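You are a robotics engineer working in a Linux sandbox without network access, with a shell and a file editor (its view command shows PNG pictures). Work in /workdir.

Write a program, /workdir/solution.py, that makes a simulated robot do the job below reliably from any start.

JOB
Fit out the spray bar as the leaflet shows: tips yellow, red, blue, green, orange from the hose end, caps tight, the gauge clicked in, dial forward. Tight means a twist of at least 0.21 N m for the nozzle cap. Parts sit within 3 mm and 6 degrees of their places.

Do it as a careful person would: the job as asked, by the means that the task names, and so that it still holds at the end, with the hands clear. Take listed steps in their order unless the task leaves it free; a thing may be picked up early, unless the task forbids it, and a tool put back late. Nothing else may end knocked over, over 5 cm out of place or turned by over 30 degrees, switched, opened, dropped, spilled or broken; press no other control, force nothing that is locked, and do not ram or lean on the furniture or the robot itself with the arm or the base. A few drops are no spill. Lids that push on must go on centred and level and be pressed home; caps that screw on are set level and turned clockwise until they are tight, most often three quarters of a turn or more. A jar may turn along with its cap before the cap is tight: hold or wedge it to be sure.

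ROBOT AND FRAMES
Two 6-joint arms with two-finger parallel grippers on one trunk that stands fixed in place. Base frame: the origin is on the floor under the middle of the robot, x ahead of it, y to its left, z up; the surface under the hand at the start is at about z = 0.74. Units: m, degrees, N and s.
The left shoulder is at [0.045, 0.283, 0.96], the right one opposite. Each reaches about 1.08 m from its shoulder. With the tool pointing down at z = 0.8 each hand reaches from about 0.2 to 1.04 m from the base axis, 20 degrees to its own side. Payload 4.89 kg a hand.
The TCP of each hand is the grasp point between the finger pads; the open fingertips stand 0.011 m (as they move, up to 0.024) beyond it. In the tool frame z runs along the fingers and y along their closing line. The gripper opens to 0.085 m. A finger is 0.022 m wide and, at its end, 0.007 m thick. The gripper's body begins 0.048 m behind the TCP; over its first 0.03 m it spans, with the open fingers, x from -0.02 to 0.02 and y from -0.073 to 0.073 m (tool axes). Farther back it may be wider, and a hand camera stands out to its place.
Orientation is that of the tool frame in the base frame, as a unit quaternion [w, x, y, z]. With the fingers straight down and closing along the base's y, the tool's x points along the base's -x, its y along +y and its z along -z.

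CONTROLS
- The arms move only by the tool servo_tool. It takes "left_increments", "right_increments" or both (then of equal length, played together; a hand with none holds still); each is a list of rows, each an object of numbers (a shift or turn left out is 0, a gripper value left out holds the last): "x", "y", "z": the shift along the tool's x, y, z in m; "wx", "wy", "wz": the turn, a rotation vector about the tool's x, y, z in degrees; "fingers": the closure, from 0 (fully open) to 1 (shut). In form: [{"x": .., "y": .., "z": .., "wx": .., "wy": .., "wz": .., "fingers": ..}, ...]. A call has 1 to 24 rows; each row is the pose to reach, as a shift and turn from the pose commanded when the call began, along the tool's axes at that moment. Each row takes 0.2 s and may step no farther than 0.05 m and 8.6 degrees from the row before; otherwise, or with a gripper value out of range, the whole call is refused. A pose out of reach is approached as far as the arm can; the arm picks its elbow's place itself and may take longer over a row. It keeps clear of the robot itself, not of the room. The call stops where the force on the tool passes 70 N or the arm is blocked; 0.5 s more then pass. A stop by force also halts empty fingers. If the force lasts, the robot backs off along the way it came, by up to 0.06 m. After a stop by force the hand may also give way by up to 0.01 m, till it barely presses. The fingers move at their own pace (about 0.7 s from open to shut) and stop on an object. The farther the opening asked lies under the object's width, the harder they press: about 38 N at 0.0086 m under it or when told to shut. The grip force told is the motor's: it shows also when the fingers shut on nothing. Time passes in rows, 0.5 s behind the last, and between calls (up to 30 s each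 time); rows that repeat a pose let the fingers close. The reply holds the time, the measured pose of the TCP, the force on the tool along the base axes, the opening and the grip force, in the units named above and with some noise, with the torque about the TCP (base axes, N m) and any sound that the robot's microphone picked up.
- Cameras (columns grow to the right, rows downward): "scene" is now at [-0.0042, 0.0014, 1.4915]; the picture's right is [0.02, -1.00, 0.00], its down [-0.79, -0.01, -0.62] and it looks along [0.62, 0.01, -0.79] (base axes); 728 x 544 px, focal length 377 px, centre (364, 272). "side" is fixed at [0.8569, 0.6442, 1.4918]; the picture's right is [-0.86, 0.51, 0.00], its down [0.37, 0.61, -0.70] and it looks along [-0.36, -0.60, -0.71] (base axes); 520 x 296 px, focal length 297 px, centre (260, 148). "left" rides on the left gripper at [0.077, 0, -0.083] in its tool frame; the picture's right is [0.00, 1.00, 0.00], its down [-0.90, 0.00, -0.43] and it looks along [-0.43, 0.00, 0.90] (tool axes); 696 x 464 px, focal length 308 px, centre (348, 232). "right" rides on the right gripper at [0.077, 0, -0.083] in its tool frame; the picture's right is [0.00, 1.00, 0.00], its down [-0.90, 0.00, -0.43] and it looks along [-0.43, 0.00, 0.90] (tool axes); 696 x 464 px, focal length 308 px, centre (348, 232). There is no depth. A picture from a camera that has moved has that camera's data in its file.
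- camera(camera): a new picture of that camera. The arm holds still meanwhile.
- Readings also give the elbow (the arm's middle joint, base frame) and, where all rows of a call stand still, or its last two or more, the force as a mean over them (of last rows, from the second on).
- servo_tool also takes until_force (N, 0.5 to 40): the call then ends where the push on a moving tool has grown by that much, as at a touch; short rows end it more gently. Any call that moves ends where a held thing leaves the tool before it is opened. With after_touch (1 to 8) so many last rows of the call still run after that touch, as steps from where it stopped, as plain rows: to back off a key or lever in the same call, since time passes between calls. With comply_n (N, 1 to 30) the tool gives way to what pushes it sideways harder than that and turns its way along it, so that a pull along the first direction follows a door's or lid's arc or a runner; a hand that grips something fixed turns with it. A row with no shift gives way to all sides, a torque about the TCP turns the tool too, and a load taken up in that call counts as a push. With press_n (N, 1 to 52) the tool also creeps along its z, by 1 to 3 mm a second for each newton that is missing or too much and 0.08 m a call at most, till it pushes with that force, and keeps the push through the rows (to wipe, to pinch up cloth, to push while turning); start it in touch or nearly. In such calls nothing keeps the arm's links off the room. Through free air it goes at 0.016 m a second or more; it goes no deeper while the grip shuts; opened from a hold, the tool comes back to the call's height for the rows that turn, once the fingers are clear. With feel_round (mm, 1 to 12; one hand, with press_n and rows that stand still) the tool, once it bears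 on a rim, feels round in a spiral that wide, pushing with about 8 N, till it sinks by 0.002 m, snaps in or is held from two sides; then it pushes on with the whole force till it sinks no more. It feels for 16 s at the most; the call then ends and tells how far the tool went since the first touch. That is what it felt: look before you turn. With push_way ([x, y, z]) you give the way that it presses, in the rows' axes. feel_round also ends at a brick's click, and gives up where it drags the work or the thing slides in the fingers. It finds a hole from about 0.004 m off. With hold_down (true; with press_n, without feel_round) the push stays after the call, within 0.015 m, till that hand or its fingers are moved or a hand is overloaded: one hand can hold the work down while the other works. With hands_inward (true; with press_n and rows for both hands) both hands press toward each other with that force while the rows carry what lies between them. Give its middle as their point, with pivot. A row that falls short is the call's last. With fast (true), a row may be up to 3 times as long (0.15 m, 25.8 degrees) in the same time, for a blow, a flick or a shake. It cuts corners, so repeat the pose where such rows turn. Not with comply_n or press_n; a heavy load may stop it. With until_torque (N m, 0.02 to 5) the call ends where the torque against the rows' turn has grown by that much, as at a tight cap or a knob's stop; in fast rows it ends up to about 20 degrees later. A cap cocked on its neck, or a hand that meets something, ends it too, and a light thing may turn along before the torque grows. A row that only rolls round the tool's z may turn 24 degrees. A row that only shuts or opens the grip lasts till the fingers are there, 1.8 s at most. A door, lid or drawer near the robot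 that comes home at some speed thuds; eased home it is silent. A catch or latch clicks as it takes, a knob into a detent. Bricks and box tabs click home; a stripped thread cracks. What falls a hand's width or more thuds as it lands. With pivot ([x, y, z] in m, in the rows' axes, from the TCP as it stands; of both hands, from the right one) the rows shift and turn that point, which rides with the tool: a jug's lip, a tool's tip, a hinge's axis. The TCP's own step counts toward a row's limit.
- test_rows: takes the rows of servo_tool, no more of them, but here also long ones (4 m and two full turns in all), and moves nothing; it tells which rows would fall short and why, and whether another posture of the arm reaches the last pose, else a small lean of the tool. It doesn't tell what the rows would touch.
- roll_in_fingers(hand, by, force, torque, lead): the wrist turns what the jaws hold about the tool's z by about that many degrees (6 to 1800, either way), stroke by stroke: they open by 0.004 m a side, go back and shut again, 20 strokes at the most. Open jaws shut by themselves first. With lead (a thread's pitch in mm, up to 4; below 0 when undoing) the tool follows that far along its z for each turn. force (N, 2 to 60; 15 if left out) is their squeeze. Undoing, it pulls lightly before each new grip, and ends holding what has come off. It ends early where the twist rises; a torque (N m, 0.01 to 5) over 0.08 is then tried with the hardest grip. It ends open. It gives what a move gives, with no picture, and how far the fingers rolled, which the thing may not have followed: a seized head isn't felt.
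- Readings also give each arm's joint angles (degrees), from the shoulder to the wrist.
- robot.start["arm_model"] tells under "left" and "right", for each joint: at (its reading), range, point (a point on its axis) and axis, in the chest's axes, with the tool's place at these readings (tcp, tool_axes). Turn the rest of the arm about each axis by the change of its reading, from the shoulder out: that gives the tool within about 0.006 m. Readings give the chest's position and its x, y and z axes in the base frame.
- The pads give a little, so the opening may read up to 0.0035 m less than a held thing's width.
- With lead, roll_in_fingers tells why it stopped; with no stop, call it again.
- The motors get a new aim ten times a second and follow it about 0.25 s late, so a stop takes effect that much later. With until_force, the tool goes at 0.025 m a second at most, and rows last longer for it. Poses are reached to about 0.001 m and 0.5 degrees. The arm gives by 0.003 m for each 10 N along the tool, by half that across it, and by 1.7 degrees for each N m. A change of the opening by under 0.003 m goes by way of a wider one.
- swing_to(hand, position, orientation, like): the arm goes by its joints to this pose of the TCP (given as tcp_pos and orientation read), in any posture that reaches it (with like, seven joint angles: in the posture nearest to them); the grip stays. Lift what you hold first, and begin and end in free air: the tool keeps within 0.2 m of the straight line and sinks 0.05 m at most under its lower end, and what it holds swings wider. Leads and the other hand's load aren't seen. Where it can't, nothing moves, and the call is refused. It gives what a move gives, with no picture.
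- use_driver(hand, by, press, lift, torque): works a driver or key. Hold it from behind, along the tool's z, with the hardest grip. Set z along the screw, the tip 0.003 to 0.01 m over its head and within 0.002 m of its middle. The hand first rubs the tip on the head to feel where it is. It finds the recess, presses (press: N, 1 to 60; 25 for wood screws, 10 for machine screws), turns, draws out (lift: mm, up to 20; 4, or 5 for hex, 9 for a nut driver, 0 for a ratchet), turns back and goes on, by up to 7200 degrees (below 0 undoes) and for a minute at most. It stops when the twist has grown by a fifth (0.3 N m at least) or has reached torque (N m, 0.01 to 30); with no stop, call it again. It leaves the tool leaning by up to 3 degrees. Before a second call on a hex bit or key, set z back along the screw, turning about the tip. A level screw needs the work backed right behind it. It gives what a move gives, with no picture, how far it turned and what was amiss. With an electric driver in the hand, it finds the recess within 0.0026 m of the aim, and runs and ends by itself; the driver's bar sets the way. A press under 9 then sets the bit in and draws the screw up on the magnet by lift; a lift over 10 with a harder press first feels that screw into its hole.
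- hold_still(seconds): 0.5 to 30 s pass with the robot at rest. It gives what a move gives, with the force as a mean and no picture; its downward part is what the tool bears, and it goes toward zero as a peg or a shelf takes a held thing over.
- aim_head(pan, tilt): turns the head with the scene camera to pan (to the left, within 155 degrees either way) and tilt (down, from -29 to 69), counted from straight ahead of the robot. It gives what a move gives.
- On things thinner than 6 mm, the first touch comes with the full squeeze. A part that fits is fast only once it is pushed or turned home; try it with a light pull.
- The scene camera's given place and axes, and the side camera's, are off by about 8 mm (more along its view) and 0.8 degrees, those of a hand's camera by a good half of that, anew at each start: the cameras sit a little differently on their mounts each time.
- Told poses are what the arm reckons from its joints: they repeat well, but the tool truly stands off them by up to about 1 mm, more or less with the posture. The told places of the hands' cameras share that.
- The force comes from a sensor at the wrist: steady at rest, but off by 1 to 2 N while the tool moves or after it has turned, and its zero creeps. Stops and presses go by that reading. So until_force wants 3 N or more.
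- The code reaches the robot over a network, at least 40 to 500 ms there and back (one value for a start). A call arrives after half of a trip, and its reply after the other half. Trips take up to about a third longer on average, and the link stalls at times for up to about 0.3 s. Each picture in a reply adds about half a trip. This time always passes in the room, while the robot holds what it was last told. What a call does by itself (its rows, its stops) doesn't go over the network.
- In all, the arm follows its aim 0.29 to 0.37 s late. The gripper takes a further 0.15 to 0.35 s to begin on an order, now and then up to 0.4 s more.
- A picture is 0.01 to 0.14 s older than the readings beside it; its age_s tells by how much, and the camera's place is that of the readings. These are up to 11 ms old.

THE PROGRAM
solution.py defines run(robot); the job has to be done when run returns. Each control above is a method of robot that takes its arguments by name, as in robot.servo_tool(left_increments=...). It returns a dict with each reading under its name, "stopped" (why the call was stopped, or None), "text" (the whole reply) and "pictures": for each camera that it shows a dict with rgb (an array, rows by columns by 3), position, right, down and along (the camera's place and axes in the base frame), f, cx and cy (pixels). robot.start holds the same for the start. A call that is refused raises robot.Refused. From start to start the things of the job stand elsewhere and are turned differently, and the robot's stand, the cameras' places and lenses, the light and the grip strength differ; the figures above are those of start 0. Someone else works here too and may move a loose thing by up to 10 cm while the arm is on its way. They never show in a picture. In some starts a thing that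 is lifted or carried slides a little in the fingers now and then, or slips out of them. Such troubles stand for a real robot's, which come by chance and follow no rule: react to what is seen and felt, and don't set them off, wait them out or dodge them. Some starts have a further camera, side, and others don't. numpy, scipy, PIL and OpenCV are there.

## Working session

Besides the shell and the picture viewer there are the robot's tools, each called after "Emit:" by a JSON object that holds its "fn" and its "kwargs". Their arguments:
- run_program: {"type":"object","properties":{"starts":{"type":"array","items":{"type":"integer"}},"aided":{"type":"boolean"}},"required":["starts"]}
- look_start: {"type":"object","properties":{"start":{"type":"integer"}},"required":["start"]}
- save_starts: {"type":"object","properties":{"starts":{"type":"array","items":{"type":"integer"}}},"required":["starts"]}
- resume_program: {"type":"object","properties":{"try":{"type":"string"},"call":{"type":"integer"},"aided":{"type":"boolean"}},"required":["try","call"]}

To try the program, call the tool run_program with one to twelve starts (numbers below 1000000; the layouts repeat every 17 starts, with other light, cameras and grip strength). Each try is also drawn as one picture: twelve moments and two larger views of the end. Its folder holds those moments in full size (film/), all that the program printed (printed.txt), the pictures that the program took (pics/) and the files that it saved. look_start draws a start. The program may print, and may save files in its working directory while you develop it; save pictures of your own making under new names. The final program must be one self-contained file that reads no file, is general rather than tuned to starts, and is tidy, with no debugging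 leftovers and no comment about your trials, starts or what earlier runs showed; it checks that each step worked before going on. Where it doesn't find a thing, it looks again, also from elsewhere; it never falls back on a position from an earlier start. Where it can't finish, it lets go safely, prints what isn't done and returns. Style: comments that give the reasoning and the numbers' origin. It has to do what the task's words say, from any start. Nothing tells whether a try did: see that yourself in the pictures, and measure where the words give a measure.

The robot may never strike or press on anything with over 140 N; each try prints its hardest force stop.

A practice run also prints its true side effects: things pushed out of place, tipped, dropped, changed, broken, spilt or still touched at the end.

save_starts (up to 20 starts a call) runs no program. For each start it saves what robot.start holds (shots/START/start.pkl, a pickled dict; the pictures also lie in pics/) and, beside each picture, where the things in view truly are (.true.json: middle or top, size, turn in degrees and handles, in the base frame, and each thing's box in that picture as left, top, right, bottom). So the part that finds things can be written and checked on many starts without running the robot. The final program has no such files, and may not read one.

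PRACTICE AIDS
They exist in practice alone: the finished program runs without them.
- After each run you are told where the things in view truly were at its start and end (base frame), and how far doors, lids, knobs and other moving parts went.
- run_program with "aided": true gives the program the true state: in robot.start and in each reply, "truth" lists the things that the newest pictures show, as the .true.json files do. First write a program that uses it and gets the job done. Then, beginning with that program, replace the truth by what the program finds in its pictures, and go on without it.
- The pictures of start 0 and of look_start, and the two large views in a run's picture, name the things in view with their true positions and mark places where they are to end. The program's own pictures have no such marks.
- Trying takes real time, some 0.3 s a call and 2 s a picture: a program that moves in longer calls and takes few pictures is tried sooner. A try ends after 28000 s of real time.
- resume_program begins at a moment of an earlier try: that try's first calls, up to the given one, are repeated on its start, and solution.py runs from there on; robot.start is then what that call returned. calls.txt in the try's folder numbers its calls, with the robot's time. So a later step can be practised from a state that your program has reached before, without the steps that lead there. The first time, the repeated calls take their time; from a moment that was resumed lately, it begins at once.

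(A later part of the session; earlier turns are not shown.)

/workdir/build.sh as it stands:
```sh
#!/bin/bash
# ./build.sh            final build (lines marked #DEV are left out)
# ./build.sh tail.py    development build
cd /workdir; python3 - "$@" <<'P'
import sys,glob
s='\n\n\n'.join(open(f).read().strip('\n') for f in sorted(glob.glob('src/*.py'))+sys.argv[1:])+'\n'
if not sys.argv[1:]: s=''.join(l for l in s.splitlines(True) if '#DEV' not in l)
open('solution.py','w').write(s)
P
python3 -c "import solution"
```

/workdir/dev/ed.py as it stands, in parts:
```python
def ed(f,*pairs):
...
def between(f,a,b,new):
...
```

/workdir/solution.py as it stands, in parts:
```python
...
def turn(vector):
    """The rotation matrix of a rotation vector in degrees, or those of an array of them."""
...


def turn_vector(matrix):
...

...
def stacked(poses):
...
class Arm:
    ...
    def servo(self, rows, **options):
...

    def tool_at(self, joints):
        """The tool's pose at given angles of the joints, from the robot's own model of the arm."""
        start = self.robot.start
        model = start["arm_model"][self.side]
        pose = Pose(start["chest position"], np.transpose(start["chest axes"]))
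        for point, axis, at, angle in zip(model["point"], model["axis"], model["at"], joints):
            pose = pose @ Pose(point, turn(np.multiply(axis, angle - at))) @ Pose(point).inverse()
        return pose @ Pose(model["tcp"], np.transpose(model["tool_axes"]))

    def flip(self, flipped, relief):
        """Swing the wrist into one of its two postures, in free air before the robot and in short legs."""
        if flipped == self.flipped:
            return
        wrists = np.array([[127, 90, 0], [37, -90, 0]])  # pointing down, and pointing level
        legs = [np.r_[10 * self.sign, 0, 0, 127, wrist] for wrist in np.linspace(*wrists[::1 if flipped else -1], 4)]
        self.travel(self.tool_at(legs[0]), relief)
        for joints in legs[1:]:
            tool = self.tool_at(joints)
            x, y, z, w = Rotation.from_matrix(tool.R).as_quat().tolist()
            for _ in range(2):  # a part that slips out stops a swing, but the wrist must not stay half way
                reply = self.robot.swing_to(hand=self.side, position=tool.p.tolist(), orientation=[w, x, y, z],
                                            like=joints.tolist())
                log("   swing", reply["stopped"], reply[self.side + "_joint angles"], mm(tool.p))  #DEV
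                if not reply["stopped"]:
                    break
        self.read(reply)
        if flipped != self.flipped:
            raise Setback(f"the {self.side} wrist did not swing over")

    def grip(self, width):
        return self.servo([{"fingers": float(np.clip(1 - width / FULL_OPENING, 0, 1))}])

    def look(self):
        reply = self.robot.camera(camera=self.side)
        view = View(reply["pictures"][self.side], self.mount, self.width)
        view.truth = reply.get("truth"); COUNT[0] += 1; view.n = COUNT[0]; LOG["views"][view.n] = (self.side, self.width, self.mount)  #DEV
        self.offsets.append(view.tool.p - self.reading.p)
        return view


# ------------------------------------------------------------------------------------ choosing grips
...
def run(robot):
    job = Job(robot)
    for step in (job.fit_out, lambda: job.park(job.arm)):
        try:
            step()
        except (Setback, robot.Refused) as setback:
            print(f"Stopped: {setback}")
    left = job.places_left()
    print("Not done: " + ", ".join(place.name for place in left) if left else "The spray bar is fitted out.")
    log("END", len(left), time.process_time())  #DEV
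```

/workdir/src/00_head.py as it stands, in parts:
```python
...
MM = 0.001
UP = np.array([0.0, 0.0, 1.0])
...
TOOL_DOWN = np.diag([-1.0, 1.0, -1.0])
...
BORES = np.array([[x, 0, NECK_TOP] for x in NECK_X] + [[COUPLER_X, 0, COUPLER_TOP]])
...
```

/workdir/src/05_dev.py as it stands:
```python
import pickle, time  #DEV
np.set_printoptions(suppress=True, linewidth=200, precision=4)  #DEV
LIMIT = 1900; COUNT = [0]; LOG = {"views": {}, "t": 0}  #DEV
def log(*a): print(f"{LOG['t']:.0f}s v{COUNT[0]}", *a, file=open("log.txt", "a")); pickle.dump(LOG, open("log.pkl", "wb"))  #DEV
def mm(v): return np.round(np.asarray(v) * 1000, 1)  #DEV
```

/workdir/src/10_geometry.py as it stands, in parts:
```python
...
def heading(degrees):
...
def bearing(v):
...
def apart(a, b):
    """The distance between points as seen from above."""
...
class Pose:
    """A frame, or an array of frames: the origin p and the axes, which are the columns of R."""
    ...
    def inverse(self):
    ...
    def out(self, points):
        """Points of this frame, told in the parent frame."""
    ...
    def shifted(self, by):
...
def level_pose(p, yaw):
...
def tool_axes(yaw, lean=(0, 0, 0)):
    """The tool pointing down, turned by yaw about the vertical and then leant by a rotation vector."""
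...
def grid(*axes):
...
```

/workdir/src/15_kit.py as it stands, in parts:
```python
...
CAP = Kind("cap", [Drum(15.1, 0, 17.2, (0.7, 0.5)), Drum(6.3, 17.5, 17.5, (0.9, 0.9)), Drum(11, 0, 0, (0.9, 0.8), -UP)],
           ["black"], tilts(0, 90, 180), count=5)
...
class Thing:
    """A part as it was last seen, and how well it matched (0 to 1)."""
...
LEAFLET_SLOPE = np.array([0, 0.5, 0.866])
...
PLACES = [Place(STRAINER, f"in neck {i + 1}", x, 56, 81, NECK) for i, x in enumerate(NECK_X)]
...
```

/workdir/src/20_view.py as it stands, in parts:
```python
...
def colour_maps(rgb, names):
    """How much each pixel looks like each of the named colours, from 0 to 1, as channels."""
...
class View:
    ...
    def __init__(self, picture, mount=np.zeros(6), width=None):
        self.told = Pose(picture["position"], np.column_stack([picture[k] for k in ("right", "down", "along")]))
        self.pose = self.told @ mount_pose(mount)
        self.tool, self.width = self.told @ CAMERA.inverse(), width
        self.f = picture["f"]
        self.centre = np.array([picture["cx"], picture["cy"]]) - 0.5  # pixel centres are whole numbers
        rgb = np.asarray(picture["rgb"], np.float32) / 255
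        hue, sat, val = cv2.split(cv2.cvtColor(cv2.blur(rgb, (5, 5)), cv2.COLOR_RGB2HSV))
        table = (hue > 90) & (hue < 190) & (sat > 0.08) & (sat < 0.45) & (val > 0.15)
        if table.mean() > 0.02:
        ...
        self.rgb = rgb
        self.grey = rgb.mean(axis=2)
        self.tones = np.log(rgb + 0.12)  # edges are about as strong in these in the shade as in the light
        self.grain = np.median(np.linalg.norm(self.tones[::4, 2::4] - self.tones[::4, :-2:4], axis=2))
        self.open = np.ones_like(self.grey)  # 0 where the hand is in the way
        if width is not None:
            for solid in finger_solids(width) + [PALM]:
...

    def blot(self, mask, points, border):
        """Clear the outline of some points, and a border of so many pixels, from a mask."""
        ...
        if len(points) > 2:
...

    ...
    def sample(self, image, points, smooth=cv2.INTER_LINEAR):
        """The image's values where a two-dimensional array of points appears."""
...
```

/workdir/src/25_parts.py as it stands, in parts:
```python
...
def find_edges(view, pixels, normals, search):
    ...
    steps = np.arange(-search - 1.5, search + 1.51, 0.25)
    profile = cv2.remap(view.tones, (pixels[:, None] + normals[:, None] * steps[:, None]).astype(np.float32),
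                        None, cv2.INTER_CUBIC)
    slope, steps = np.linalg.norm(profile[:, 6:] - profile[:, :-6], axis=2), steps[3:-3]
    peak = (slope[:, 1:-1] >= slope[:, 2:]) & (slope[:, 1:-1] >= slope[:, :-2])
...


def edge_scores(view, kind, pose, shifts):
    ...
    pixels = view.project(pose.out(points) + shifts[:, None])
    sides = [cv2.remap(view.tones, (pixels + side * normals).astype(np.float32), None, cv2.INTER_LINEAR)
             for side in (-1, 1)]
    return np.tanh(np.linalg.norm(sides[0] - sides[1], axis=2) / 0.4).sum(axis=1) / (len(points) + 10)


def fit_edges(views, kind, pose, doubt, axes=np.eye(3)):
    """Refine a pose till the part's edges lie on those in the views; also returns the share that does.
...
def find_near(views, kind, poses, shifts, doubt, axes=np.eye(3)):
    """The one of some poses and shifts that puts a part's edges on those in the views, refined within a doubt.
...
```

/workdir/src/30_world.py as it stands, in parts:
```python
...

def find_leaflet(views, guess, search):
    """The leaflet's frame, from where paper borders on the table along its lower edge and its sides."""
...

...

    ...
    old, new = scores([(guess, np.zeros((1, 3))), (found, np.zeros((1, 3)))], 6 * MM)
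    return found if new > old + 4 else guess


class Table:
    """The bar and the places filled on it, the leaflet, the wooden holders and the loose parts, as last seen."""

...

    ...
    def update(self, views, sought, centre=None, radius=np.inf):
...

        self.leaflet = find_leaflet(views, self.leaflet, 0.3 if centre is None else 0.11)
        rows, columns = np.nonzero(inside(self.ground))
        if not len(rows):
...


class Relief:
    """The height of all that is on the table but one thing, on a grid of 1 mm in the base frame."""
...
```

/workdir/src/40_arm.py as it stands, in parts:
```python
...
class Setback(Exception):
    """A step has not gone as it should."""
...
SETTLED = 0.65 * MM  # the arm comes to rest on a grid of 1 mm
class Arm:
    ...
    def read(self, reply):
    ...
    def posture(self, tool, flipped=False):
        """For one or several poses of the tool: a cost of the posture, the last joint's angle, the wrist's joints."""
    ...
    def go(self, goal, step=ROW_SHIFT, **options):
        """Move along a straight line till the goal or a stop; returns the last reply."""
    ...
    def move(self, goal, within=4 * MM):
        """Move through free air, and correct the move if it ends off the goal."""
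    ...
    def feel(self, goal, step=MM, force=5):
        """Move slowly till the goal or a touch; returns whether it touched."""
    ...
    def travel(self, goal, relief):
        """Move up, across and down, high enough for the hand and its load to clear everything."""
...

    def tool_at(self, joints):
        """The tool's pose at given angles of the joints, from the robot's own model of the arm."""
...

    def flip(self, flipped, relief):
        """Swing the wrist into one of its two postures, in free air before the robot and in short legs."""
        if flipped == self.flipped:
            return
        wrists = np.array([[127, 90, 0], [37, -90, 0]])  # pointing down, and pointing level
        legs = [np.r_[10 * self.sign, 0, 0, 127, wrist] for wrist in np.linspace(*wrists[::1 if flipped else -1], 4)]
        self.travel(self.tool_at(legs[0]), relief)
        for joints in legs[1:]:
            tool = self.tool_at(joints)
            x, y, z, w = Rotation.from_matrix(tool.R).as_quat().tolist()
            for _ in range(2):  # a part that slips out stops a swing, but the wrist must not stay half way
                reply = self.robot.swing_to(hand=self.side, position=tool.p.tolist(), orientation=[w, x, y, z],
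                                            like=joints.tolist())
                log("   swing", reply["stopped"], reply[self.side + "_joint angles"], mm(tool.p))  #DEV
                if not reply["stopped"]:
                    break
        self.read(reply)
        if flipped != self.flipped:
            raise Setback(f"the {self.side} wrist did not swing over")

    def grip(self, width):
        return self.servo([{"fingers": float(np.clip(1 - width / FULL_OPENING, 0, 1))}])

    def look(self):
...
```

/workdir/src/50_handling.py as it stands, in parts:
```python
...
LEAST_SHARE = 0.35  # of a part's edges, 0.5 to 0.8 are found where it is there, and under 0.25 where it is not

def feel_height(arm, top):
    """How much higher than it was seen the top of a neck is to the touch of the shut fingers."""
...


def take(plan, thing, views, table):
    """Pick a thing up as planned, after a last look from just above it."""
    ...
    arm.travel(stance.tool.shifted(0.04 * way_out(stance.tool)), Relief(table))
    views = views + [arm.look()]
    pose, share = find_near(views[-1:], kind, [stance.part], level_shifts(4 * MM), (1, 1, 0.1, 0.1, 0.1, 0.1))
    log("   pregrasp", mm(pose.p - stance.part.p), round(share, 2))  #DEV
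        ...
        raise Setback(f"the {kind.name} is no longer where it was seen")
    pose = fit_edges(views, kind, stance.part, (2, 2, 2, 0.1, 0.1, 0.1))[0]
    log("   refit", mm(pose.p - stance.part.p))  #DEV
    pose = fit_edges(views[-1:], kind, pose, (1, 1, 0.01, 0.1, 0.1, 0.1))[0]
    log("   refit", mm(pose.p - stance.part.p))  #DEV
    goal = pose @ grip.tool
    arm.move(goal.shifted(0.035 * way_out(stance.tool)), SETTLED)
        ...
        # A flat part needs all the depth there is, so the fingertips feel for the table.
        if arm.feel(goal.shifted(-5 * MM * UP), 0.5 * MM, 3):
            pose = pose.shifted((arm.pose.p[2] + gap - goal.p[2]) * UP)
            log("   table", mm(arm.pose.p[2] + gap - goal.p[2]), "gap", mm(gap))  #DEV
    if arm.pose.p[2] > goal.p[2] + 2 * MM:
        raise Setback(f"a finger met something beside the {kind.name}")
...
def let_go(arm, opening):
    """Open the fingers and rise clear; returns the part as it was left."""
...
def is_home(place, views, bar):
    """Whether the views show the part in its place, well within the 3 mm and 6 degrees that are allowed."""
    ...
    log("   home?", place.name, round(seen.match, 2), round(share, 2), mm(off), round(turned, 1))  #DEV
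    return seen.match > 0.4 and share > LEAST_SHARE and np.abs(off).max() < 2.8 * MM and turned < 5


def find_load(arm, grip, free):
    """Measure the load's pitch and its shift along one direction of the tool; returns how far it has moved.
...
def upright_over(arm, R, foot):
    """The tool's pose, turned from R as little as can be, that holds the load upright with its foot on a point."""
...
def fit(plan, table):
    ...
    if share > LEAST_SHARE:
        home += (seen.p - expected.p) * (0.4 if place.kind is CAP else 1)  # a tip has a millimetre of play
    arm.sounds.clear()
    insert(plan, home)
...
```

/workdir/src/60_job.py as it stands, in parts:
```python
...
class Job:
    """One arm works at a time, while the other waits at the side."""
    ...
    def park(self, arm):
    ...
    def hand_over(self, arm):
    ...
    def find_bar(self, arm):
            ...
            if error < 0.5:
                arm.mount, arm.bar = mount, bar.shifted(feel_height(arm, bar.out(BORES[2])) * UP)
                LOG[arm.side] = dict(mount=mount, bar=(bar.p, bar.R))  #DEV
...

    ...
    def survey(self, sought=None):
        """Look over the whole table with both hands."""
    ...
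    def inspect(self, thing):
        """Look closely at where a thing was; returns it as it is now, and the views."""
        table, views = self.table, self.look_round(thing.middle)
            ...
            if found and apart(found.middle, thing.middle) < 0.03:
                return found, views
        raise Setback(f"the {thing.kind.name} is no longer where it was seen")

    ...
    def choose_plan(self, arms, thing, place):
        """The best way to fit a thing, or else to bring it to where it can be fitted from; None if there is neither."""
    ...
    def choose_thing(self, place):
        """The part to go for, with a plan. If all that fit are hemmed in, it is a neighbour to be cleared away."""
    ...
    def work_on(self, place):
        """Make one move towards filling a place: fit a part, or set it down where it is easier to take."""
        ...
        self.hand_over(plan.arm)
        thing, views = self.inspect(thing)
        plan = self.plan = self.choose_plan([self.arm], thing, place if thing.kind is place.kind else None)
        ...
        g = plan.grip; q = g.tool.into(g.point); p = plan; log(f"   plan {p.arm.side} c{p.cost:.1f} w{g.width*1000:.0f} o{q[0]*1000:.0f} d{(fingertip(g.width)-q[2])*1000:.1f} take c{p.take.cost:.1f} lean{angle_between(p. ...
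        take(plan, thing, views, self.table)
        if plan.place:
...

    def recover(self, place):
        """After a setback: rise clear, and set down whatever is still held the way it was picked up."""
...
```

```bash
cd /workdir && cat > /tmp/e.py <<'E'
exec(open('/workdir/dev/ed.py').read())
ed('src/20_view.py',
'''        self.grey = rgb.mean(axis=2)
        self.tones = np.log(rgb + 0.12)  # edges are about as strong in these in the shade as in the light
        self.grain = np.median(np.linalg.norm(self.tones[::4, 2::4] - self.tones[::4, :-2:4], axis=2))
        self.open = np.ones_like(self.grey)  # 0 where the hand is in the way
''','''        pixels = grid(np.arange(2, 690, 4), np.arange(2, 460, 4))
        self.grain = np.median(np.linalg.norm(self.tones(pixels) - self.tones(pixels + [2, 0]), axis=2))
        self.open = np.ones(rgb.shape[:2], np.float32)  # 0 where the hand is in the way
''',
'''    def blot(self, mask''','''    @functools.cached_property
    def grey(self):
        return self.rgb.mean(axis=2)

    def tones(self, pixels, smooth=cv2.INTER_LINEAR):
        """The colours at an array of pixels, on a scale on which edges are as strong in the shade as in the light."""
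        return np.log(np.maximum(cv2.remap(self.rgb, pixels.astype(np.float32), None, smooth), 0) + 0.12)

    def blot(self, mask''')
ed('src/25_parts.py',
'''    profile = cv2.remap(view.tones, (pixels[:, None] + normals[:, None] * steps[:, None]).astype(np.float32),
                        None, cv2.INTER_CUBIC)
''','''    profile = view.tones(pixels[:, None] + normals[:, None] * steps[:, None], cv2.INTER_CUBIC)
''',
'''    sides = [cv2.remap(view.tones, (pixels + side * normals).astype(np.float32), None, cv2.INTER_LINEAR)
             for side in (-1, 1)]
    return np.tanh(np.linalg.norm(sides[0] - sides[1], axis=2) / 0.4).sum(axis=1) / (len(points) + 10)
''','''    contrast = np.linalg.norm(view.tones(pixels + normals) - view.tones(pixels - normals), axis=2)
    return np.tanh(contrast / 0.4).sum(axis=1) / (len(points) + 10)
''')
between('src/30_world.py','def find_leaflet','class Table','''def find_leaflet(views, guess):
    """The leaflet's frame, from where paper borders on the table along its lower edge and its sides."""
    edge = [[x, 0, 0] for x in np.linspace(-0.19, 0.19, 10)]
    inward = [LEAFLET_SLOPE] * 10
    for side, up in itertools.product((-1, 1), np.linspace(0.03, 0.2, 5)):
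        edge.append([0.21 * side, 0, 0] + up * LEAFLET_SLOPE)
        inward.append([-side, 0, 0])
    edge, inward = np.array(edge) + 5 * MM * UP, np.array(inward)
    papers = [cv2.blur(colour_maps(view.rgb, ["steel"]), (3, 3)) for view in views]
    found = guess
    for reach, step, yaws in ((0.3, 16 * MM, range(-20, 21, 4)), (15 * MM, 5 * MM, range(-3, 4)),
                              (6 * MM, 2 * MM, (-1, -0.5, 0, 0.5, 1))):
        steps = np.arange(-reach, reach + MM, step)
        tried = grid(steps, steps, [0], yaws).reshape(-1, 4)
        poses = level_pose(found.p + tried[:, :3], bearing(found.R[:, 0]) + tried[:, 3])
        inner, outer = (poses.out(edge + side * step * inward) for side in (1, -1))
        scores = sum((view.sample(paper, inner) - view.sample(paper, outer))
                     * view.sample(view.open, inner) * view.sample(view.open, outer)
                     for view, paper in zip(views, papers)).sum(axis=1)
        found = poses[(scores - 5 * apart(poses.p, guess.p)).argmax()]
    return found


''')
ed('src/30_world.py','''        self.leaflet = find_leaflet(views, self.leaflet, 0.3 if centre is None else 0.11)
''','''        if centre is None:
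            self.leaflet = find_leaflet(views, self.leaflet)
''')
between('src/40_arm.py','    def tool_at','    def grip','''    def flip(self, flipped, relief):
        """Swing the wrist into one of its two postures, in the free air before the shoulder."""
        if flipped == self.flipped:
            return
        # The tool pointing down and pointing level, with the angles of the joints there.
        ends = [(Pose([0.44, 0.286 * self.sign, 0.97], TOOL_DOWN), [0, -10, 0, 125, 115, 90, 0]),
                (Pose([0.58, 0.286 * self.sign, 1.11], tool_axes(180, [0, -90, 0])), [0, -10, 0, 125, 25, -90, 0])]
        self.travel(ends[not flipped][0], relief)
        tool, joints = ends[flipped]
        x, y, z, w = Rotation.from_matrix(tool.R).as_quat().tolist()
        for _ in range(3):  # a part that slips out stops the swing, but the wrist must not stay half way
            reply = self.robot.swing_to(hand=self.side, position=tool.p.tolist(), orientation=[w, x, y, z], like=joints)
            if not reply["stopped"]:
                break
        self.read(reply)
        if flipped != self.flipped:
            raise Setback(f"the {self.side} wrist did not swing over")

''')
between('src/50_handling.py','def feel_height','def take','')
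ed('src/50_handling.py',
'def take(plan, thing, views, table):','def take(plan, thing, table):',
'''    views = views + [arm.look()]
    pose, share = find_near(views[-1:], kind,''','''    pose, share = find_near([arm.look()], kind,''',
'''    pose = fit_edges(views, kind, stance.part, (2, 2, 2, 0.1, 0.1, 0.1))[0]
    log("   refit", mm(pose.p - stance.part.p))  #DEV
    pose = fit_edges(views[-1:], kind, pose, (1, 1, 0.01, 0.1, 0.1, 0.1))[0]
    log("   refit", mm(pose.p - stance.part.p))  #DEV
''','',
'''        if arm.feel(goal.shifted(-5 * MM * UP), 0.5 * MM, 3):
            pose = pose.shifted((arm.pose.p[2] + gap - goal.p[2]) * UP)
            log("   table", mm(arm.pose.p[2] + gap - goal.p[2]), "gap", mm(gap))  #DEV
''','''        arm.feel(goal.shifted(-1.5 * MM * UP), 0.5 * MM, 3)
''',
'return seen.match > 0.4 and share > LEAST_SHARE and','return seen.match + share > 0.8 and',
'''        home += (seen.p - expected.p) * (0.4 if place.kind is CAP else 1)  # a tip has a millimetre of play
''','''        # A tip has a millimetre of play, which is more than the arm errs by in its usual posture.
        home += (seen.p - expected.p) * (0.5 * arm.flipped if place.kind is CAP else 1)
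''')
ed('src/60_job.py','bar.shifted(feel_height(arm, bar.out(BORES[2])) * UP)','bar',
'thing, views = self.inspect(thing)','thing = self.inspect(thing)','take(plan, thing, views, self.table)','take(plan, thing, self.table)',
'return found, views','return found','returns it as it is now, and the views.','returns it as it is now.')
ed('src/05_dev.py','1900','2600')
E
python3 /tmp/e.py
cat > dev/captest.py <<'E'
def run(robot):
    job = Job(robot)
    for arm in job.arms: job.park(arm)
    job.survey()
    rng = np.random.default_rng(int(abs(robot.start["left_tcp_pos"][0]) * 1e4))
    for i in range(5):
      try:
        for place in (PLACES[i], PLACES[5 + i]):
            for _ in range(5):
                if place in job.table.filled: break
                try: job.work_on(place)
                except Setback as s: log("SETBACK", s); job.recover(place)
        place = PLACES[10 + i]
        thing, plan = job.choose_thing(place); job.hand_over(plan.arm); thing = job.inspect(thing)
        plan = job.plan = job.choose_plan([job.arm], thing, place); take(plan, thing, job.table)
        arm, relief, R = job.arm, Relief(job.table), plan.leave.tool.R
        home = arm.bar.out(place.home.p); rim = home + place.depth * UP
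        arm.travel(upright_over(arm, R, rim + 0.02 * UP), relief)
        for m in (0, 0.8, 1.2, 1.2, 1.5, 1.5, 1.8, 1.8, 2.2, 2.2, 2.6, 2.6, 3):
            if LOG["t"] > 1100: return
            find_load(arm, plan.grip, np.array([1.0, 0, 0]))
            foot = rim + heading(rng.uniform(0, 360)) * m * MM
            arm.move(upright_over(arm, R, foot + 4 * MM * UP), SETTLED)
            arm.feel(upright_over(arm, R, np.r_[foot[:2], home[2] - 6 * MM]), 1.5 * MM, 5)
            at, load, pose = arm.pose.out(arm.load.pose.p) - home, arm.load, arm.pose
            log("TRIAL", m, mm(at), arm.force)
            if at[2] > 4 * MM:
                arm.move(upright_over(arm, R, rim + 0.02 * UP)); continue
            arm.look(); arm.load = None; arm.grip(plan.leave.opening); arm.look()
            arm.move(arm.pose.shifted(0.04 * UP)); view = arm.look()
            if not is_home(place, [view], arm.bar):
                log("LOST"); break
            arm.feel(upright_over_(R, load, home), 3 * MM); arm.grip(0); arm.load = Thing(CAP, arm.pose.inverse() @ Pose(home, arm.pose.R @ load.pose.R))
            if arm.go(arm.pose.shifted(0.04 * UP), 3 * MM, until_force=6)["stopped"]:
                log("STUCK"); let_go(arm, 0.045); break
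        if arm.load: job.recover(place)
      except Setback as s:
        log("SETBACK", s); job.recover(place)
E
./build.sh dev/captest.py; (for i in $(seq 1 150); do free -m | sed -n 2p; sleep 4; done > /tmp/mem.txt &)
```

```text
(no output)
```

Emit:
{"fn": "run_program", "kwargs": {"starts": [0,7,9,14]}}

```text
start 0: the program crashed; ended at 188 s after 122 calls; force stops 0; side effects: spray tip is still touched; picture: runs/022_start0/film.png
truly, at the start (base frame, m): nozzle strainer middle [0.583, 0.309, 0.754], turned 94.0 degrees; yellow nozzle tip middle [0.573, -0.071, 0.748], turned -87.0 degrees; nozzle strainer middle [0.569, 0.246, 0.754], turned 96.0 degrees; red nozzle tip middle [0.443, -0.077, 0.751], turned -127.0 degrees; nozzle strainer middle [0.512, 0.391, 0.754], turned 52.0 degrees; blue nozzle tip middle [0.781, -0.034, 0.748], turned 124.0 degrees; nozzle strainer middle [0.423, 0.08, 0.754], turned -33.0 degrees; green nozzle tip middle [0.547, -0.317, 0.751], turned -73.0 degrees; nozzle strainer middle [0.724, -0.206, 0.754], turned 116.0 degrees; orange nozzle tip middle [0.676, -0.416, 0.751], turned 54.0 degrees; nozzle cap middle [0.506, 0.006, 0.749], turned -78.0 degrees; nozzle cap middle [0.712, 0.369, 0.749], turned 126.0 degrees; nozzle cap middle [0.747, 0.063, 0.749], turned 129.0 degrees; nozzle cap middle [0.457, -0.28, 0.749], turned 80.0 degrees; nozzle cap middle [0.744, -0.055, 0.749], turned -165.0 degrees; pressure gauge middle [0.615, -0.303, 0.776], turned 101.0 degrees
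truly, at the end (base frame, m): nozzle strainer middle [0.583, 0.309, 0.754], turned 94.0 degrees; yellow nozzle tip middle [0.449, -0.286, 0.948], turned -90.0 degrees; nozzle strainer middle [0.569, 0.246, 0.754], turned 96.0 degrees; red nozzle tip middle [0.443, -0.077, 0.751], turned -127.0 degrees; nozzle strainer middle [0.615, 0.185, 0.81], turned 30.0 degrees; blue nozzle tip middle [0.781, -0.034, 0.748], turned 124.0 degrees; nozzle strainer middle [0.423, 0.08, 0.754], turned -33.0 degrees; green nozzle tip middle [0.547, -0.317, 0.751], turned -73.0 degrees; nozzle strainer middle [0.724, -0.206, 0.754], turned 116.0 degrees; orange nozzle tip middle [0.676, -0.416, 0.751], turned 54.0 degrees; nozzle cap middle [0.506, 0.006, 0.749], turned -78.0 degrees; nozzle cap middle [0.712, 0.369, 0.749], turned 126.0 degrees; nozzle cap middle [0.747, 0.063, 0.749], turned 129.0 degrees; nozzle cap middle [0.457, -0.28, 0.749], turned 80.0 degrees; nozzle cap middle [0.744, -0.055, 0.749], turned -165.0 degrees; pressure gauge middle [0.615, -0.303, 0.776], turned 101.0 degrees
Traceback (most recent call last):
  File "solution.py", line 1778, in run
    try: job.work_on(place)
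         ~~~~~~~~~~~^^^^^^^
  File "solution.py", line 1713, in work_on
    fit(plan, self.table)
    ~~~^^^^^^^^^^^^^^^^^^
  File "solution.py", line 1508, in fit
    arm.flip(plan.leave.flipped, relief)
    ~~~~~~~~^^^^^^^^^^^^^^^^^^^^^^^^^^^^
  File "solution.py", line 1146, in flip
    reply = self.robot.swing_to(hand=self.side, position=tool.p.tolist(), orientation=[w, x, y, z], like=joints)
Refused: it found no way there; nothing moved

start 7: the program crashed; ended at 170 s after 109 calls; force stops 0; side effects: spray strainer is still touched; picture: runs/022_start7/film.png
truly, at the start (base frame, m): nozzle strainer middle [0.492, -0.142, 0.754], turned -80.0 degrees; yellow nozzle tip middle [0.737, -0.139, 0.751], turned -65.0 degrees; nozzle strainer middle [0.754, 0.13, 0.754], turned 101.0 degrees; red nozzle tip middle [0.748, 0.001, 0.751], turned -65.0 degrees; nozzle strainer middle [0.666, 0.314, 0.754], turned -99.0 degrees; blue nozzle tip middle [0.737, 0.062, 0.751], turned -44.0 degrees; nozzle strainer middle [0.583, 0.235, 0.754], turned 174.0 degrees; green nozzle tip middle [0.469, -0.26, 0.751], turned 88.0 degrees; nozzle strainer middle [0.641, 0.031, 0.759], turned -97.0 degrees; orange nozzle tip middle [0.525, -0.347, 0.751], turned 75.0 degrees; nozzle cap middle [0.454, 0.309, 0.749], turned -89.0 degrees; nozzle cap middle [0.869, 0.247, 0.749], turned 35.0 degrees; nozzle cap middle [0.783, 0.262, 0.749], turned -172.0 degrees; nozzle cap middle [0.499, -0.273, 0.749], turned -94.0 degrees; nozzle cap middle [0.856, -0.345, 0.749], turned -153.0 degrees; pressure gauge middle [0.704, -0.272, 0.776], turned -133.0 degrees
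truly, at the end (base frame, m): nozzle strainer middle [0.492, -0.142, 0.754], turned -80.0 degrees; yellow nozzle tip middle [0.737, -0.139, 0.751], turned -65.0 degrees; nozzle strainer middle [0.754, 0.13, 0.754], turned 101.0 degrees; red nozzle tip middle [0.748, 0.001, 0.751], turned -65.0 degrees; nozzle strainer middle [0.458, 0.286, 0.952], turned -93.0 degrees; blue nozzle tip middle [0.737, 0.062, 0.751], turned -44.0 degrees; nozzle strainer middle [0.583, 0.235, 0.754], turned 174.0 degrees; green nozzle tip middle [0.469, -0.26, 0.751], turned 88.0 degrees; nozzle strainer middle [0.641, 0.031, 0.759], turned -97.0 degrees; orange nozzle tip middle [0.525, -0.347, 0.751], turned 75.0 degrees; nozzle cap middle [0.454, 0.309, 0.749], turned -89.0 degrees; nozzle cap middle [0.869, 0.247, 0.749], turned 35.0 degrees; nozzle cap middle [0.783, 0.262, 0.749], turned -172.0 degrees; nozzle cap middle [0.499, -0.273, 0.749], turned -94.0 degrees; nozzle cap middle [0.856, -0.345, 0.749], turned -153.0 degrees; pressure gauge middle [0.704, -0.272, 0.776], turned -133.0 degrees
Traceback (most recent call last):
  File "solution.py", line 1778, in run
    try: job.work_on(place)
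         ~~~~~~~~~~~^^^^^^^
  File "solution.py", line 1713, in work_on
    fit(plan, self.table)
    ~~~^^^^^^^^^^^^^^^^^^
  File "solution.py", line 1508, in fit
    arm.flip(plan.leave.flipped, relief)
    ~~~~~~~~^^^^^^^^^^^^^^^^^^^^^^^^^^^^
  File "solution.py", line 1146, in flip
    reply = self.robot.swing_to(hand=self.side, position=tool.p.tolist(), orientation=[w, x, y, z], like=joints)
Refused: it found no way there; nothing moved

start 9: the program crashed; ended at 236 s after 162 calls; force stops 0; side effects: none; picture: runs/022_start9/film.png
truly, at the start (base frame, m): nozzle strainer middle [0.639, 0.34, 0.754], turned 168.0 degrees; yellow nozzle tip middle [0.541, 0.086, 0.751], turned 7.0 degrees; nozzle strainer middle [0.667, 0.087, 0.754], turned 36.0 degrees; red nozzle tip middle [0.535, -0.094, 0.751], turned -32.0 degrees; nozzle strainer middle [0.844, 0.144, 0.754], turned -23.0 degrees; blue nozzle tip middle [0.655, -0.319, 0.751], turned 175.0 degrees; nozzle strainer middle [0.81, 0.094, 0.754], turned 20.0 degrees; green nozzle tip middle [0.662, -0.185, 0.751], turned -24.0 degrees; nozzle strainer middle [0.553, -0.006, 0.754], turned -60.0 degrees; orange nozzle tip middle [0.641, -0.111, 0.751], turned -140.0 degrees; nozzle cap middle [0.462, 0.105, 0.749], turned -86.0 degrees; nozzle cap middle [0.731, 0.338, 0.749], turned -70.0 degrees; nozzle cap middle [0.805, 0.331, 0.749], turned -33.0 degrees; nozzle cap middle [0.847, -0.296, 0.749], turned -30.0 degrees; nozzle cap middle [0.812, 0.007, 0.749], turned -26.0 degrees; pressure gauge middle [0.828, -0.135, 0.776], turned -114.0 degrees
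truly, at the end (base frame, m): yellow nozzle tip middle [0.715, 0.185, 0.831], turned 17.0 degrees; nozzle strainer middle [0.667, 0.087, 0.754], turned 36.0 degrees; red nozzle tip middle [0.535, -0.094, 0.751], turned -32.0 degrees; nozzle strainer middle [0.844, 0.144, 0.754], turned -23.0 degrees; blue nozzle tip middle [0.655, -0.319, 0.751], turned 175.0 degrees; nozzle strainer middle [0.81, 0.094, 0.754], turned 20.0 degrees; green nozzle tip middle [0.662, -0.185, 0.751], turned -24.0 degrees; orange nozzle tip middle [0.641, -0.111, 0.751], turned -140.0 degrees; nozzle cap middle [0.462, 0.105, 0.749], turned -86.0 degrees; nozzle cap middle [0.715, 0.185, 0.828], turned -76.0 degrees; nozzle cap middle [0.805, 0.331, 0.749], turned -33.0 degrees; nozzle cap middle [0.847, -0.296, 0.749], turned -30.0 degrees; nozzle cap middle [0.812, 0.007, 0.749], turned -26.0 degrees; pressure gauge middle [0.828, -0.135, 0.776], turned -114.0 degrees; strainer holder middle [0.615, 0.145, 0.751], turned -90.0 degrees; leaflet middle [1.002, 0.044, 0.873], turned -92.0 degrees
Traceback (most recent call last):
  File "solution.py", line 1800, in run
    arm.feel(upright_over_(R, load, home), 3 * MM); arm.grip(0); arm.load = Thing(CAP, arm.pose.inverse() @ Pose(home, arm.pose.R @ load.pose.R))
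             ^^^^^^^^^^^^^
NameError: name 'upright_over_' is not defined. Did you mean: 'upright_over'?

start 14: the program crashed; ended at 210 s after 117 calls; force stops 0; side effects: spray strainer is still touched; picture: runs/022_start14/film.png
truly, at the start (base frame, m): nozzle strainer middle [0.521, 0.233, 0.754], turned 0.0 degrees; yellow nozzle tip middle [0.502, 0.024, 0.751], turned 88.0 degrees; nozzle strainer middle [0.706, -0.157, 0.754], turned 40.0 degrees; red nozzle tip middle [0.516, -0.187, 0.751], turned -115.0 degrees; nozzle strainer middle [0.709, 0.218, 0.754], turned -116.0 degrees; blue nozzle tip middle [0.559, -0.331, 0.751], turned 110.0 degrees; nozzle strainer middle [0.679, 0.32, 0.754], turned 32.0 degrees; green nozzle tip middle [0.557, -0.294, 0.751], turned -114.0 degrees; nozzle strainer middle [0.798, 0.259, 0.754], turned 41.0 degrees; orange nozzle tip middle [0.741, -0.058, 0.751], turned -44.0 degrees; nozzle cap middle [0.753, 0.084, 0.749], turned 0.0 degrees; nozzle cap middle [0.801, 0.14, 0.749], turned -161.0 degrees; nozzle cap middle [0.57, 0.348, 0.749], turned -58.0 degrees; nozzle cap middle [0.486, -0.333, 0.749], turned 76.0 degrees; nozzle cap middle [0.8, -0.023, 0.749], turned 29.0 degrees; pressure gauge middle [0.655, -0.45, 0.776], turned 90.0 degrees
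truly, at the end (base frame, m): nozzle strainer middle [0.521, 0.233, 0.754], turned 0.0 degrees; yellow nozzle tip middle [0.502, 0.024, 0.751], turned 88.0 degrees; nozzle strainer middle [0.706, -0.157, 0.754], turned 40.0 degrees; red nozzle tip middle [0.516, -0.187, 0.751], turned -115.0 degrees; nozzle strainer middle [0.709, 0.218, 0.754], turned -116.0 degrees; blue nozzle tip middle [0.559, -0.331, 0.751], turned 110.0 degrees; nozzle strainer middle [0.457, 0.287, 0.95], turned 15.0 degrees; green nozzle tip middle [0.557, -0.294, 0.751], turned -114.0 degrees; nozzle strainer middle [0.798, 0.259, 0.754], turned 41.0 degrees; orange nozzle tip middle [0.741, -0.058, 0.751], turned -44.0 degrees; nozzle cap middle [0.753, 0.084, 0.749], turned 0.0 degrees; nozzle cap middle [0.801, 0.14, 0.749], turned -161.0 degrees; nozzle cap middle [0.57, 0.348, 0.749], turned -58.0 degrees; nozzle cap middle [0.486, -0.333, 0.749], turned 76.0 degrees; nozzle cap middle [0.8, -0.023, 0.749], turned 29.0 degrees; pressure gauge middle [0.655, -0.45, 0.776], turned 90.0 degrees
Traceback (most recent call last):
  File "solution.py", line 1778, in run
    try: job.work_on(place)
         ~~~~~~~~~~~^^^^^^^
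  File "solution.py", line 1713, in work_on
    fit(plan, self.table)
    ~~~^^^^^^^^^^^^^^^^^^
  File "solution.py", line 1508, in fit
    arm.flip(plan.leave.flipped, relief)
    ~~~~~~~~^^^^^^^^^^^^^^^^^^^^^^^^^^^^
  File "solution.py", line 1146, in flip
    reply = self.robot.swing_to(hand=self.side, position=tool.p.tolist(), orientation=[w, x, y, z], like=joints)
Refused: it found no way there; nothing moved
```

```bash
cd /workdir; awk '{if($3>m)m=$3} END{print m}' /tmp/mem.txt; for d in runs/022*; do echo "## $d"; grep "TRIAL\|LOST\|STUCK\|SETBACK\|home? the cap\|FLIP" $d/log.txt | sed 's/  */ /g; s/home? the cap on neck//' | cut -c1-110 | awk '/TRIAL/{printf "\n"} {printf "%s | ", $0}'; echo; done
```

```text
1590
## runs/022_start0
159s v42 plan right c5.0 w12 o-4 d2.7 take c0.5 lean12 op28 leave c2.6 lean90 FLIP | 
## runs/022_start14
144s v33 SETBACK the fingers did not close on the strainer as planned | 159s v37 SETBACK the strainer is no longer where it was seen | 183s v41 plan left c3.3 w18 o-4 d6.0 take c0.0 lean2 op28 leave c3.0 lean84 FLIP | 
## runs/022_start7
115s v33 SETBACK the strainer is no longer where it was seen | 127s v37 SETBACK the strainer is no longer where it was seen | 147s v41 plan left c3.3 w18 o-4 d6.0 take c0.0 lean2 op28 leave c3.0 lean84 FLIP | 
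## runs/022_start9

233s v54 TRIAL 0 [-0.3 -0. 0.1] [ 0. -1. -0.3] | 236s v57  1 0.41 0.65 [-0.2 -1.2 1.1] 0 | 
```

```bash
cd /workdir && python3 - <<'E'
s=open('dev/captest.py').read()
s=s.replace("upright_over_(R, load, home)","Pose(home - pose.R @ load.pose.p, pose.R)")
s=s.replace("def run(robot):","def captest(robot):").replace("except Setback as s","except (Setback, robot.Refused) as s")
s+='''

def tool_at(self, joints):
    start = self.robot.start
    model = start["arm_model"][self.side]
    pose = Pose(start["chest position"], np.transpose(start["chest axes"]))
    for point, axis, at, angle in zip(model["point"], model["axis"], model["at"], joints):
        pose = pose @ Pose(point, turn(np.multiply(axis, angle - at))) @ Pose(point).inverse()
    return pose @ Pose(model["tcp"], np.transpose(model["tool_axes"]))

def run(robot):
    if abs(robot.start["left_tcp_pos"][0] - 0.5771) > 0.002: return captest(robot)
    job = Job(robot)
    for arm in job.arms: job.park(arm)
    log(robot.start["arm_model"]["left"]["range"])
    job.survey()
    def swing(arm, joints):
        tool = tool_at(arm, joints)
        x, y, z, w = Rotation.from_matrix(tool.R).as_quat().tolist()
        try:
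            r = arm.read(robot.swing_to(hand=arm.side, position=tool.p.tolist(), orientation=[w, x, y, z], like=list(map(float, joints))))
            log("X", joints, np.round(r[arm.side + "_joint angles"]), r["stopped"])
            return True
        except robot.Refused as e:
            log("X", joints, "REFUSED", e)
    def by_rows(arm, a, b, n, parts):
        path = [tool_at(arm, j) for j in np.linspace(a, b, n + 1)]
        off = arm.reading.p - path[0].p
        k = 1
        for count in parts:
            steps = arm.reading.inverse() @ stacked(path[k:k + count]).shifted(off); k += count
            r = arm.servo([dict(zip(("x", "y", "z", "wx", "wy", "wz"), row)) for row in np.c_[steps.p, turn_vector(steps.R)].tolist()])
            log("X rows", np.round(r[arm.side + "_joint angles"]), r["stopped"], mm(arm.reading.p - path[k - 1].p - off))
    A, B = [0,-10,0,125,115,90,0], [0,-10,0,125,25,-90,0]
    arm = job.arm
    arm.grip(0); log("X shut, empty")
    swing(arm, A) and swing(arm, B) and swing(arm, A)
    place = PLACES[0]
    for _ in range(4):
        try:
            thing, plan = job.choose_thing(PLACES[5 + 1]); job.hand_over(plan.arm); thing = job.inspect(thing)
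            plan = job.plan = job.choose_plan([job.arm], thing, PLACES[6]); take(plan, thing, job.table); break
        except Setback as s: job.recover(place)
    arm = job.arm; arm.travel(tool_at(arm, A), Relief(job.table)); log("X holding")
    for goal in (B, [0,-10,0,125,115,-20,0], [0,-10,0,125,115,5,0], [0,-10,0,125,205,90,0], [0,-10,0,125,-50,-90,180], [0,-10,0,125,25,-90,170]):
        swing(arm, goal) and swing(arm, A)
    by_rows(arm, A, B, 33, (11, 11, 11))
    if arm.flipped: by_rows(arm, B, A, 33, (11, 11, 11))
    swing(arm, A)
    M1, M2 = [0,-10,0,125,70,30,0], [0,-10,0,125,70,-30,0]
    swing(arm, M1); by_rows(arm, M1, M2, 9, (9,)); swing(arm, B); swing(arm, M2); by_rows(arm, M2, M1, 9, (9,)); swing(arm, A)
    job.recover(place)
'''
open('dev/captest.py','w').write(s)
E
./build.sh dev/captest.py; python3 -m pyflakes solution.py 2>/dev/null | head
```

```text
(no output)
```

Emit:
{"fn": "run_program", "kwargs": {"starts": [0,9,5]}}

```text
start 0: the program ran to its end; ended at 209 s after 118 calls; force stops 0; side effects: none; picture: runs/023_start0/film.png
truly, at the start (base frame, m): nozzle strainer middle [0.583, 0.309, 0.754], turned 94.0 degrees; yellow nozzle tip middle [0.573, -0.071, 0.748], turned -87.0 degrees; nozzle strainer middle [0.569, 0.246, 0.754], turned 96.0 degrees; red nozzle tip middle [0.443, -0.077, 0.751], turned -127.0 degrees; nozzle strainer middle [0.512, 0.391, 0.754], turned 52.0 degrees; blue nozzle tip middle [0.781, -0.034, 0.748], turned 124.0 degrees; nozzle strainer middle [0.423, 0.08, 0.754], turned -33.0 degrees; green nozzle tip middle [0.547, -0.317, 0.751], turned -73.0 degrees; nozzle strainer middle [0.724, -0.206, 0.754], turned 116.0 degrees; orange nozzle tip middle [0.676, -0.416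, 0.751], turned 54.0 degrees; nozzle cap middle [0.506, 0.006, 0.749], turned -78.0 degrees; nozzle cap middle [0.712, 0.369, 0.749], turned 126.0 degrees; nozzle cap middle [0.747, 0.063, 0.749], turned 129.0 degrees; nozzle cap middle [0.457, -0.28, 0.749], turned 80.0 degrees; nozzle cap middle [0.744, -0.055, 0.749], turned -165.0 degrees; pressure gauge middle [0.615, -0.303, 0.776], turned 101.0 degrees
truly, at the end (base frame, m): nozzle strainer middle [0.583, 0.309, 0.754], turned 94.0 degrees; yellow nozzle tip middle [0.573, -0.071, 0.748], turned -87.0 degrees; nozzle strainer middle [0.569, 0.246, 0.754], turned 96.0 degrees; red nozzle tip middle [0.39, -0.07, 0.751], turned -131.0 degrees; nozzle strainer middle [0.512, 0.391, 0.754], turned 52.0 degrees; blue nozzle tip middle [0.781, -0.034, 0.748], turned 124.0 degrees; nozzle strainer middle [0.423, 0.08, 0.754], turned -33.0 degrees; green nozzle tip middle [0.547, -0.317, 0.751], turned -73.0 degrees; nozzle strainer middle [0.724, -0.206, 0.754], turned 116.0 degrees; orange nozzle tip middle [0.676, -0.416, 0.751], turned 54.0 degrees; nozzle cap middle [0.506, 0.006, 0.749], turned -78.0 degrees; nozzle cap middle [0.712, 0.369, 0.749], turned 126.0 degrees; nozzle cap middle [0.747, 0.063, 0.749], turned 129.0 degrees; nozzle cap middle [0.457, -0.28, 0.749], turned 80.0 degrees; nozzle cap middle [0.744, -0.055, 0.749], turned -165.0 degrees; pressure gauge middle [0.615, -0.303, 0.776], turned 101.0 degrees

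start 9: the program ran to its end; ended at 901 s after 601 calls; force stops 0; side effects: none; picture: runs/023_start9/film.png
truly, at the start (base frame, m): nozzle strainer middle [0.639, 0.34, 0.754], turned 168.0 degrees; yellow nozzle tip middle [0.541, 0.086, 0.751], turned 7.0 degrees; nozzle strainer middle [0.667, 0.087, 0.754], turned 36.0 degrees; red nozzle tip middle [0.535, -0.094, 0.751], turned -32.0 degrees; nozzle strainer middle [0.844, 0.144, 0.754], turned -23.0 degrees; blue nozzle tip middle [0.655, -0.319, 0.751], turned 175.0 degrees; nozzle strainer middle [0.81, 0.094, 0.754], turned 20.0 degrees; green nozzle tip middle [0.662, -0.185, 0.751], turned -24.0 degrees; nozzle strainer middle [0.553, -0.006, 0.754], turned -60.0 degrees; orange nozzle tip middle [0.641, -0.111, 0.751], turned -140.0 degrees; nozzle cap middle [0.462, 0.105, 0.749], turned -86.0 degrees; nozzle cap middle [0.731, 0.338, 0.749], turned -70.0 degrees; nozzle cap middle [0.805, 0.331, 0.749], turned -33.0 degrees; nozzle cap middle [0.847, -0.296, 0.749], turned -30.0 degrees; nozzle cap middle [0.812, 0.007, 0.749], turned -26.0 degrees; pressure gauge middle [0.828, -0.135, 0.776], turned -114.0 degrees
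truly, at the end (base frame, m): yellow nozzle tip middle [0.715, 0.185, 0.831], turned 20.0 degrees; nozzle strainer middle [0.716, -0.01, 0.81], turned 23.0 degrees; red nozzle tip middle [0.715, 0.12, 0.831], turned -3.0 degrees; nozzle strainer middle [0.715, 0.12, 0.81], turned -37.0 degrees; blue nozzle tip middle [0.715, 0.055, 0.831], turned -155.0 degrees; nozzle strainer middle [0.716, 0.055, 0.81], turned 18.0 degrees; green nozzle tip middle [0.715, -0.01, 0.831], turned -14.0 degrees; orange nozzle tip middle [0.715, -0.075, 0.831], turned -122.0 degrees; nozzle cap middle [0.715, 0.055, 0.828], turned -84.0 degrees; nozzle cap middle [0.715, 0.185, 0.828], turned -84.0 degrees; nozzle cap middle [0.715, 0.12, 0.828], turned -42.0 degrees; nozzle cap middle [0.715, -0.075, 0.828], turned -7.0 degrees; nozzle cap middle [0.715, -0.01, 0.828], turned -43.0 degrees; pressure gauge middle [0.828, -0.135, 0.776], turned -114.0 degrees; tip holder middle [0.61, -0.148, 0.75], turned -91.0 degrees; strainer holder middle [0.615, 0.145, 0.751], turned -90.0 degrees

start 5: the program ran to its end; ended at 898 s after 558 calls; force stops 0; side effects: none; picture: runs/023_start5/film.png
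truly, at the start (base frame, m): nozzle strainer middle [0.511, 0.252, 0.754], turned -143.0 degrees; yellow nozzle tip middle [0.476, -0.002, 0.751], turned -178.0 degrees; nozzle strainer middle [0.486, 0.213, 0.754], turned 131.0 degrees; red nozzle tip middle [0.804, 0.182, 0.751], turned 87.0 degrees; nozzle strainer middle [0.732, -0.062, 0.754], turned -39.0 degrees; blue nozzle tip middle [0.712, -0.111, 0.75], turned 102.0 degrees; nozzle strainer middle [0.707, 0.167, 0.754], turned 153.0 degrees; green nozzle tip middle [0.4, -0.089, 0.751], turned 148.0 degrees; nozzle strainer middle [0.631, 0.398, 0.754], turned 34.0 degrees; orange nozzle tip middle [0.492, -0.055, 0.751], turned -99.0 degrees; nozzle cap middle [0.682, 0.294, 0.749], turned -133.0 degrees; nozzle cap middle [0.924, 0.257, 0.749], turned -10.0 degrees; nozzle cap middle [0.466, 0.102, 0.749], turned 4.0 degrees; nozzle cap middle [0.383, -0.059, 0.749], turned -115.0 degrees; nozzle cap middle [0.684, -0.24, 0.749], turned 143.0 degrees; pressure gauge middle [0.594, -0.272, 0.776], turned -151.0 degrees
truly, at the end (base frame, m): nozzle strainer middle [0.665, 0.119, 0.81], turned -176.0 degrees; yellow nozzle tip middle [0.665, 0.185, 0.831], turned -155.0 degrees; nozzle strainer middle [0.664, 0.055, 0.81], turned 122.0 degrees; red nozzle tip middle [0.664, 0.12, 0.831], turned 79.0 degrees; nozzle strainer middle [0.665, -0.075, 0.81], turned -31.0 degrees; blue nozzle tip middle [0.664, 0.054, 0.831], turned 123.0 degrees; nozzle strainer middle [0.665, -0.01, 0.81], turned 91.0 degrees; green nozzle tip middle [0.665, -0.009, 0.831], turned -133.0 degrees; nozzle strainer middle [0.665, 0.185, 0.81], turned 7.0 degrees; orange nozzle tip middle [0.666, -0.075, 0.831], turned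 -104.0 degrees; nozzle cap middle [0.665, 0.185, 0.828], turned 170.0 degrees; nozzle cap middle [0.665, -0.01, 0.828], turned -44.0 degrees; nozzle cap middle [0.665, -0.075, 0.828], turned 4.0 degrees; nozzle cap middle [0.383, -0.059, 0.749], turned -115.0 degrees; nozzle cap middle [0.684, -0.24, 0.749], turned 143.0 degrees; pressure gauge middle [0.594, -0.272, 0.776], turned -151.0 degrees
```

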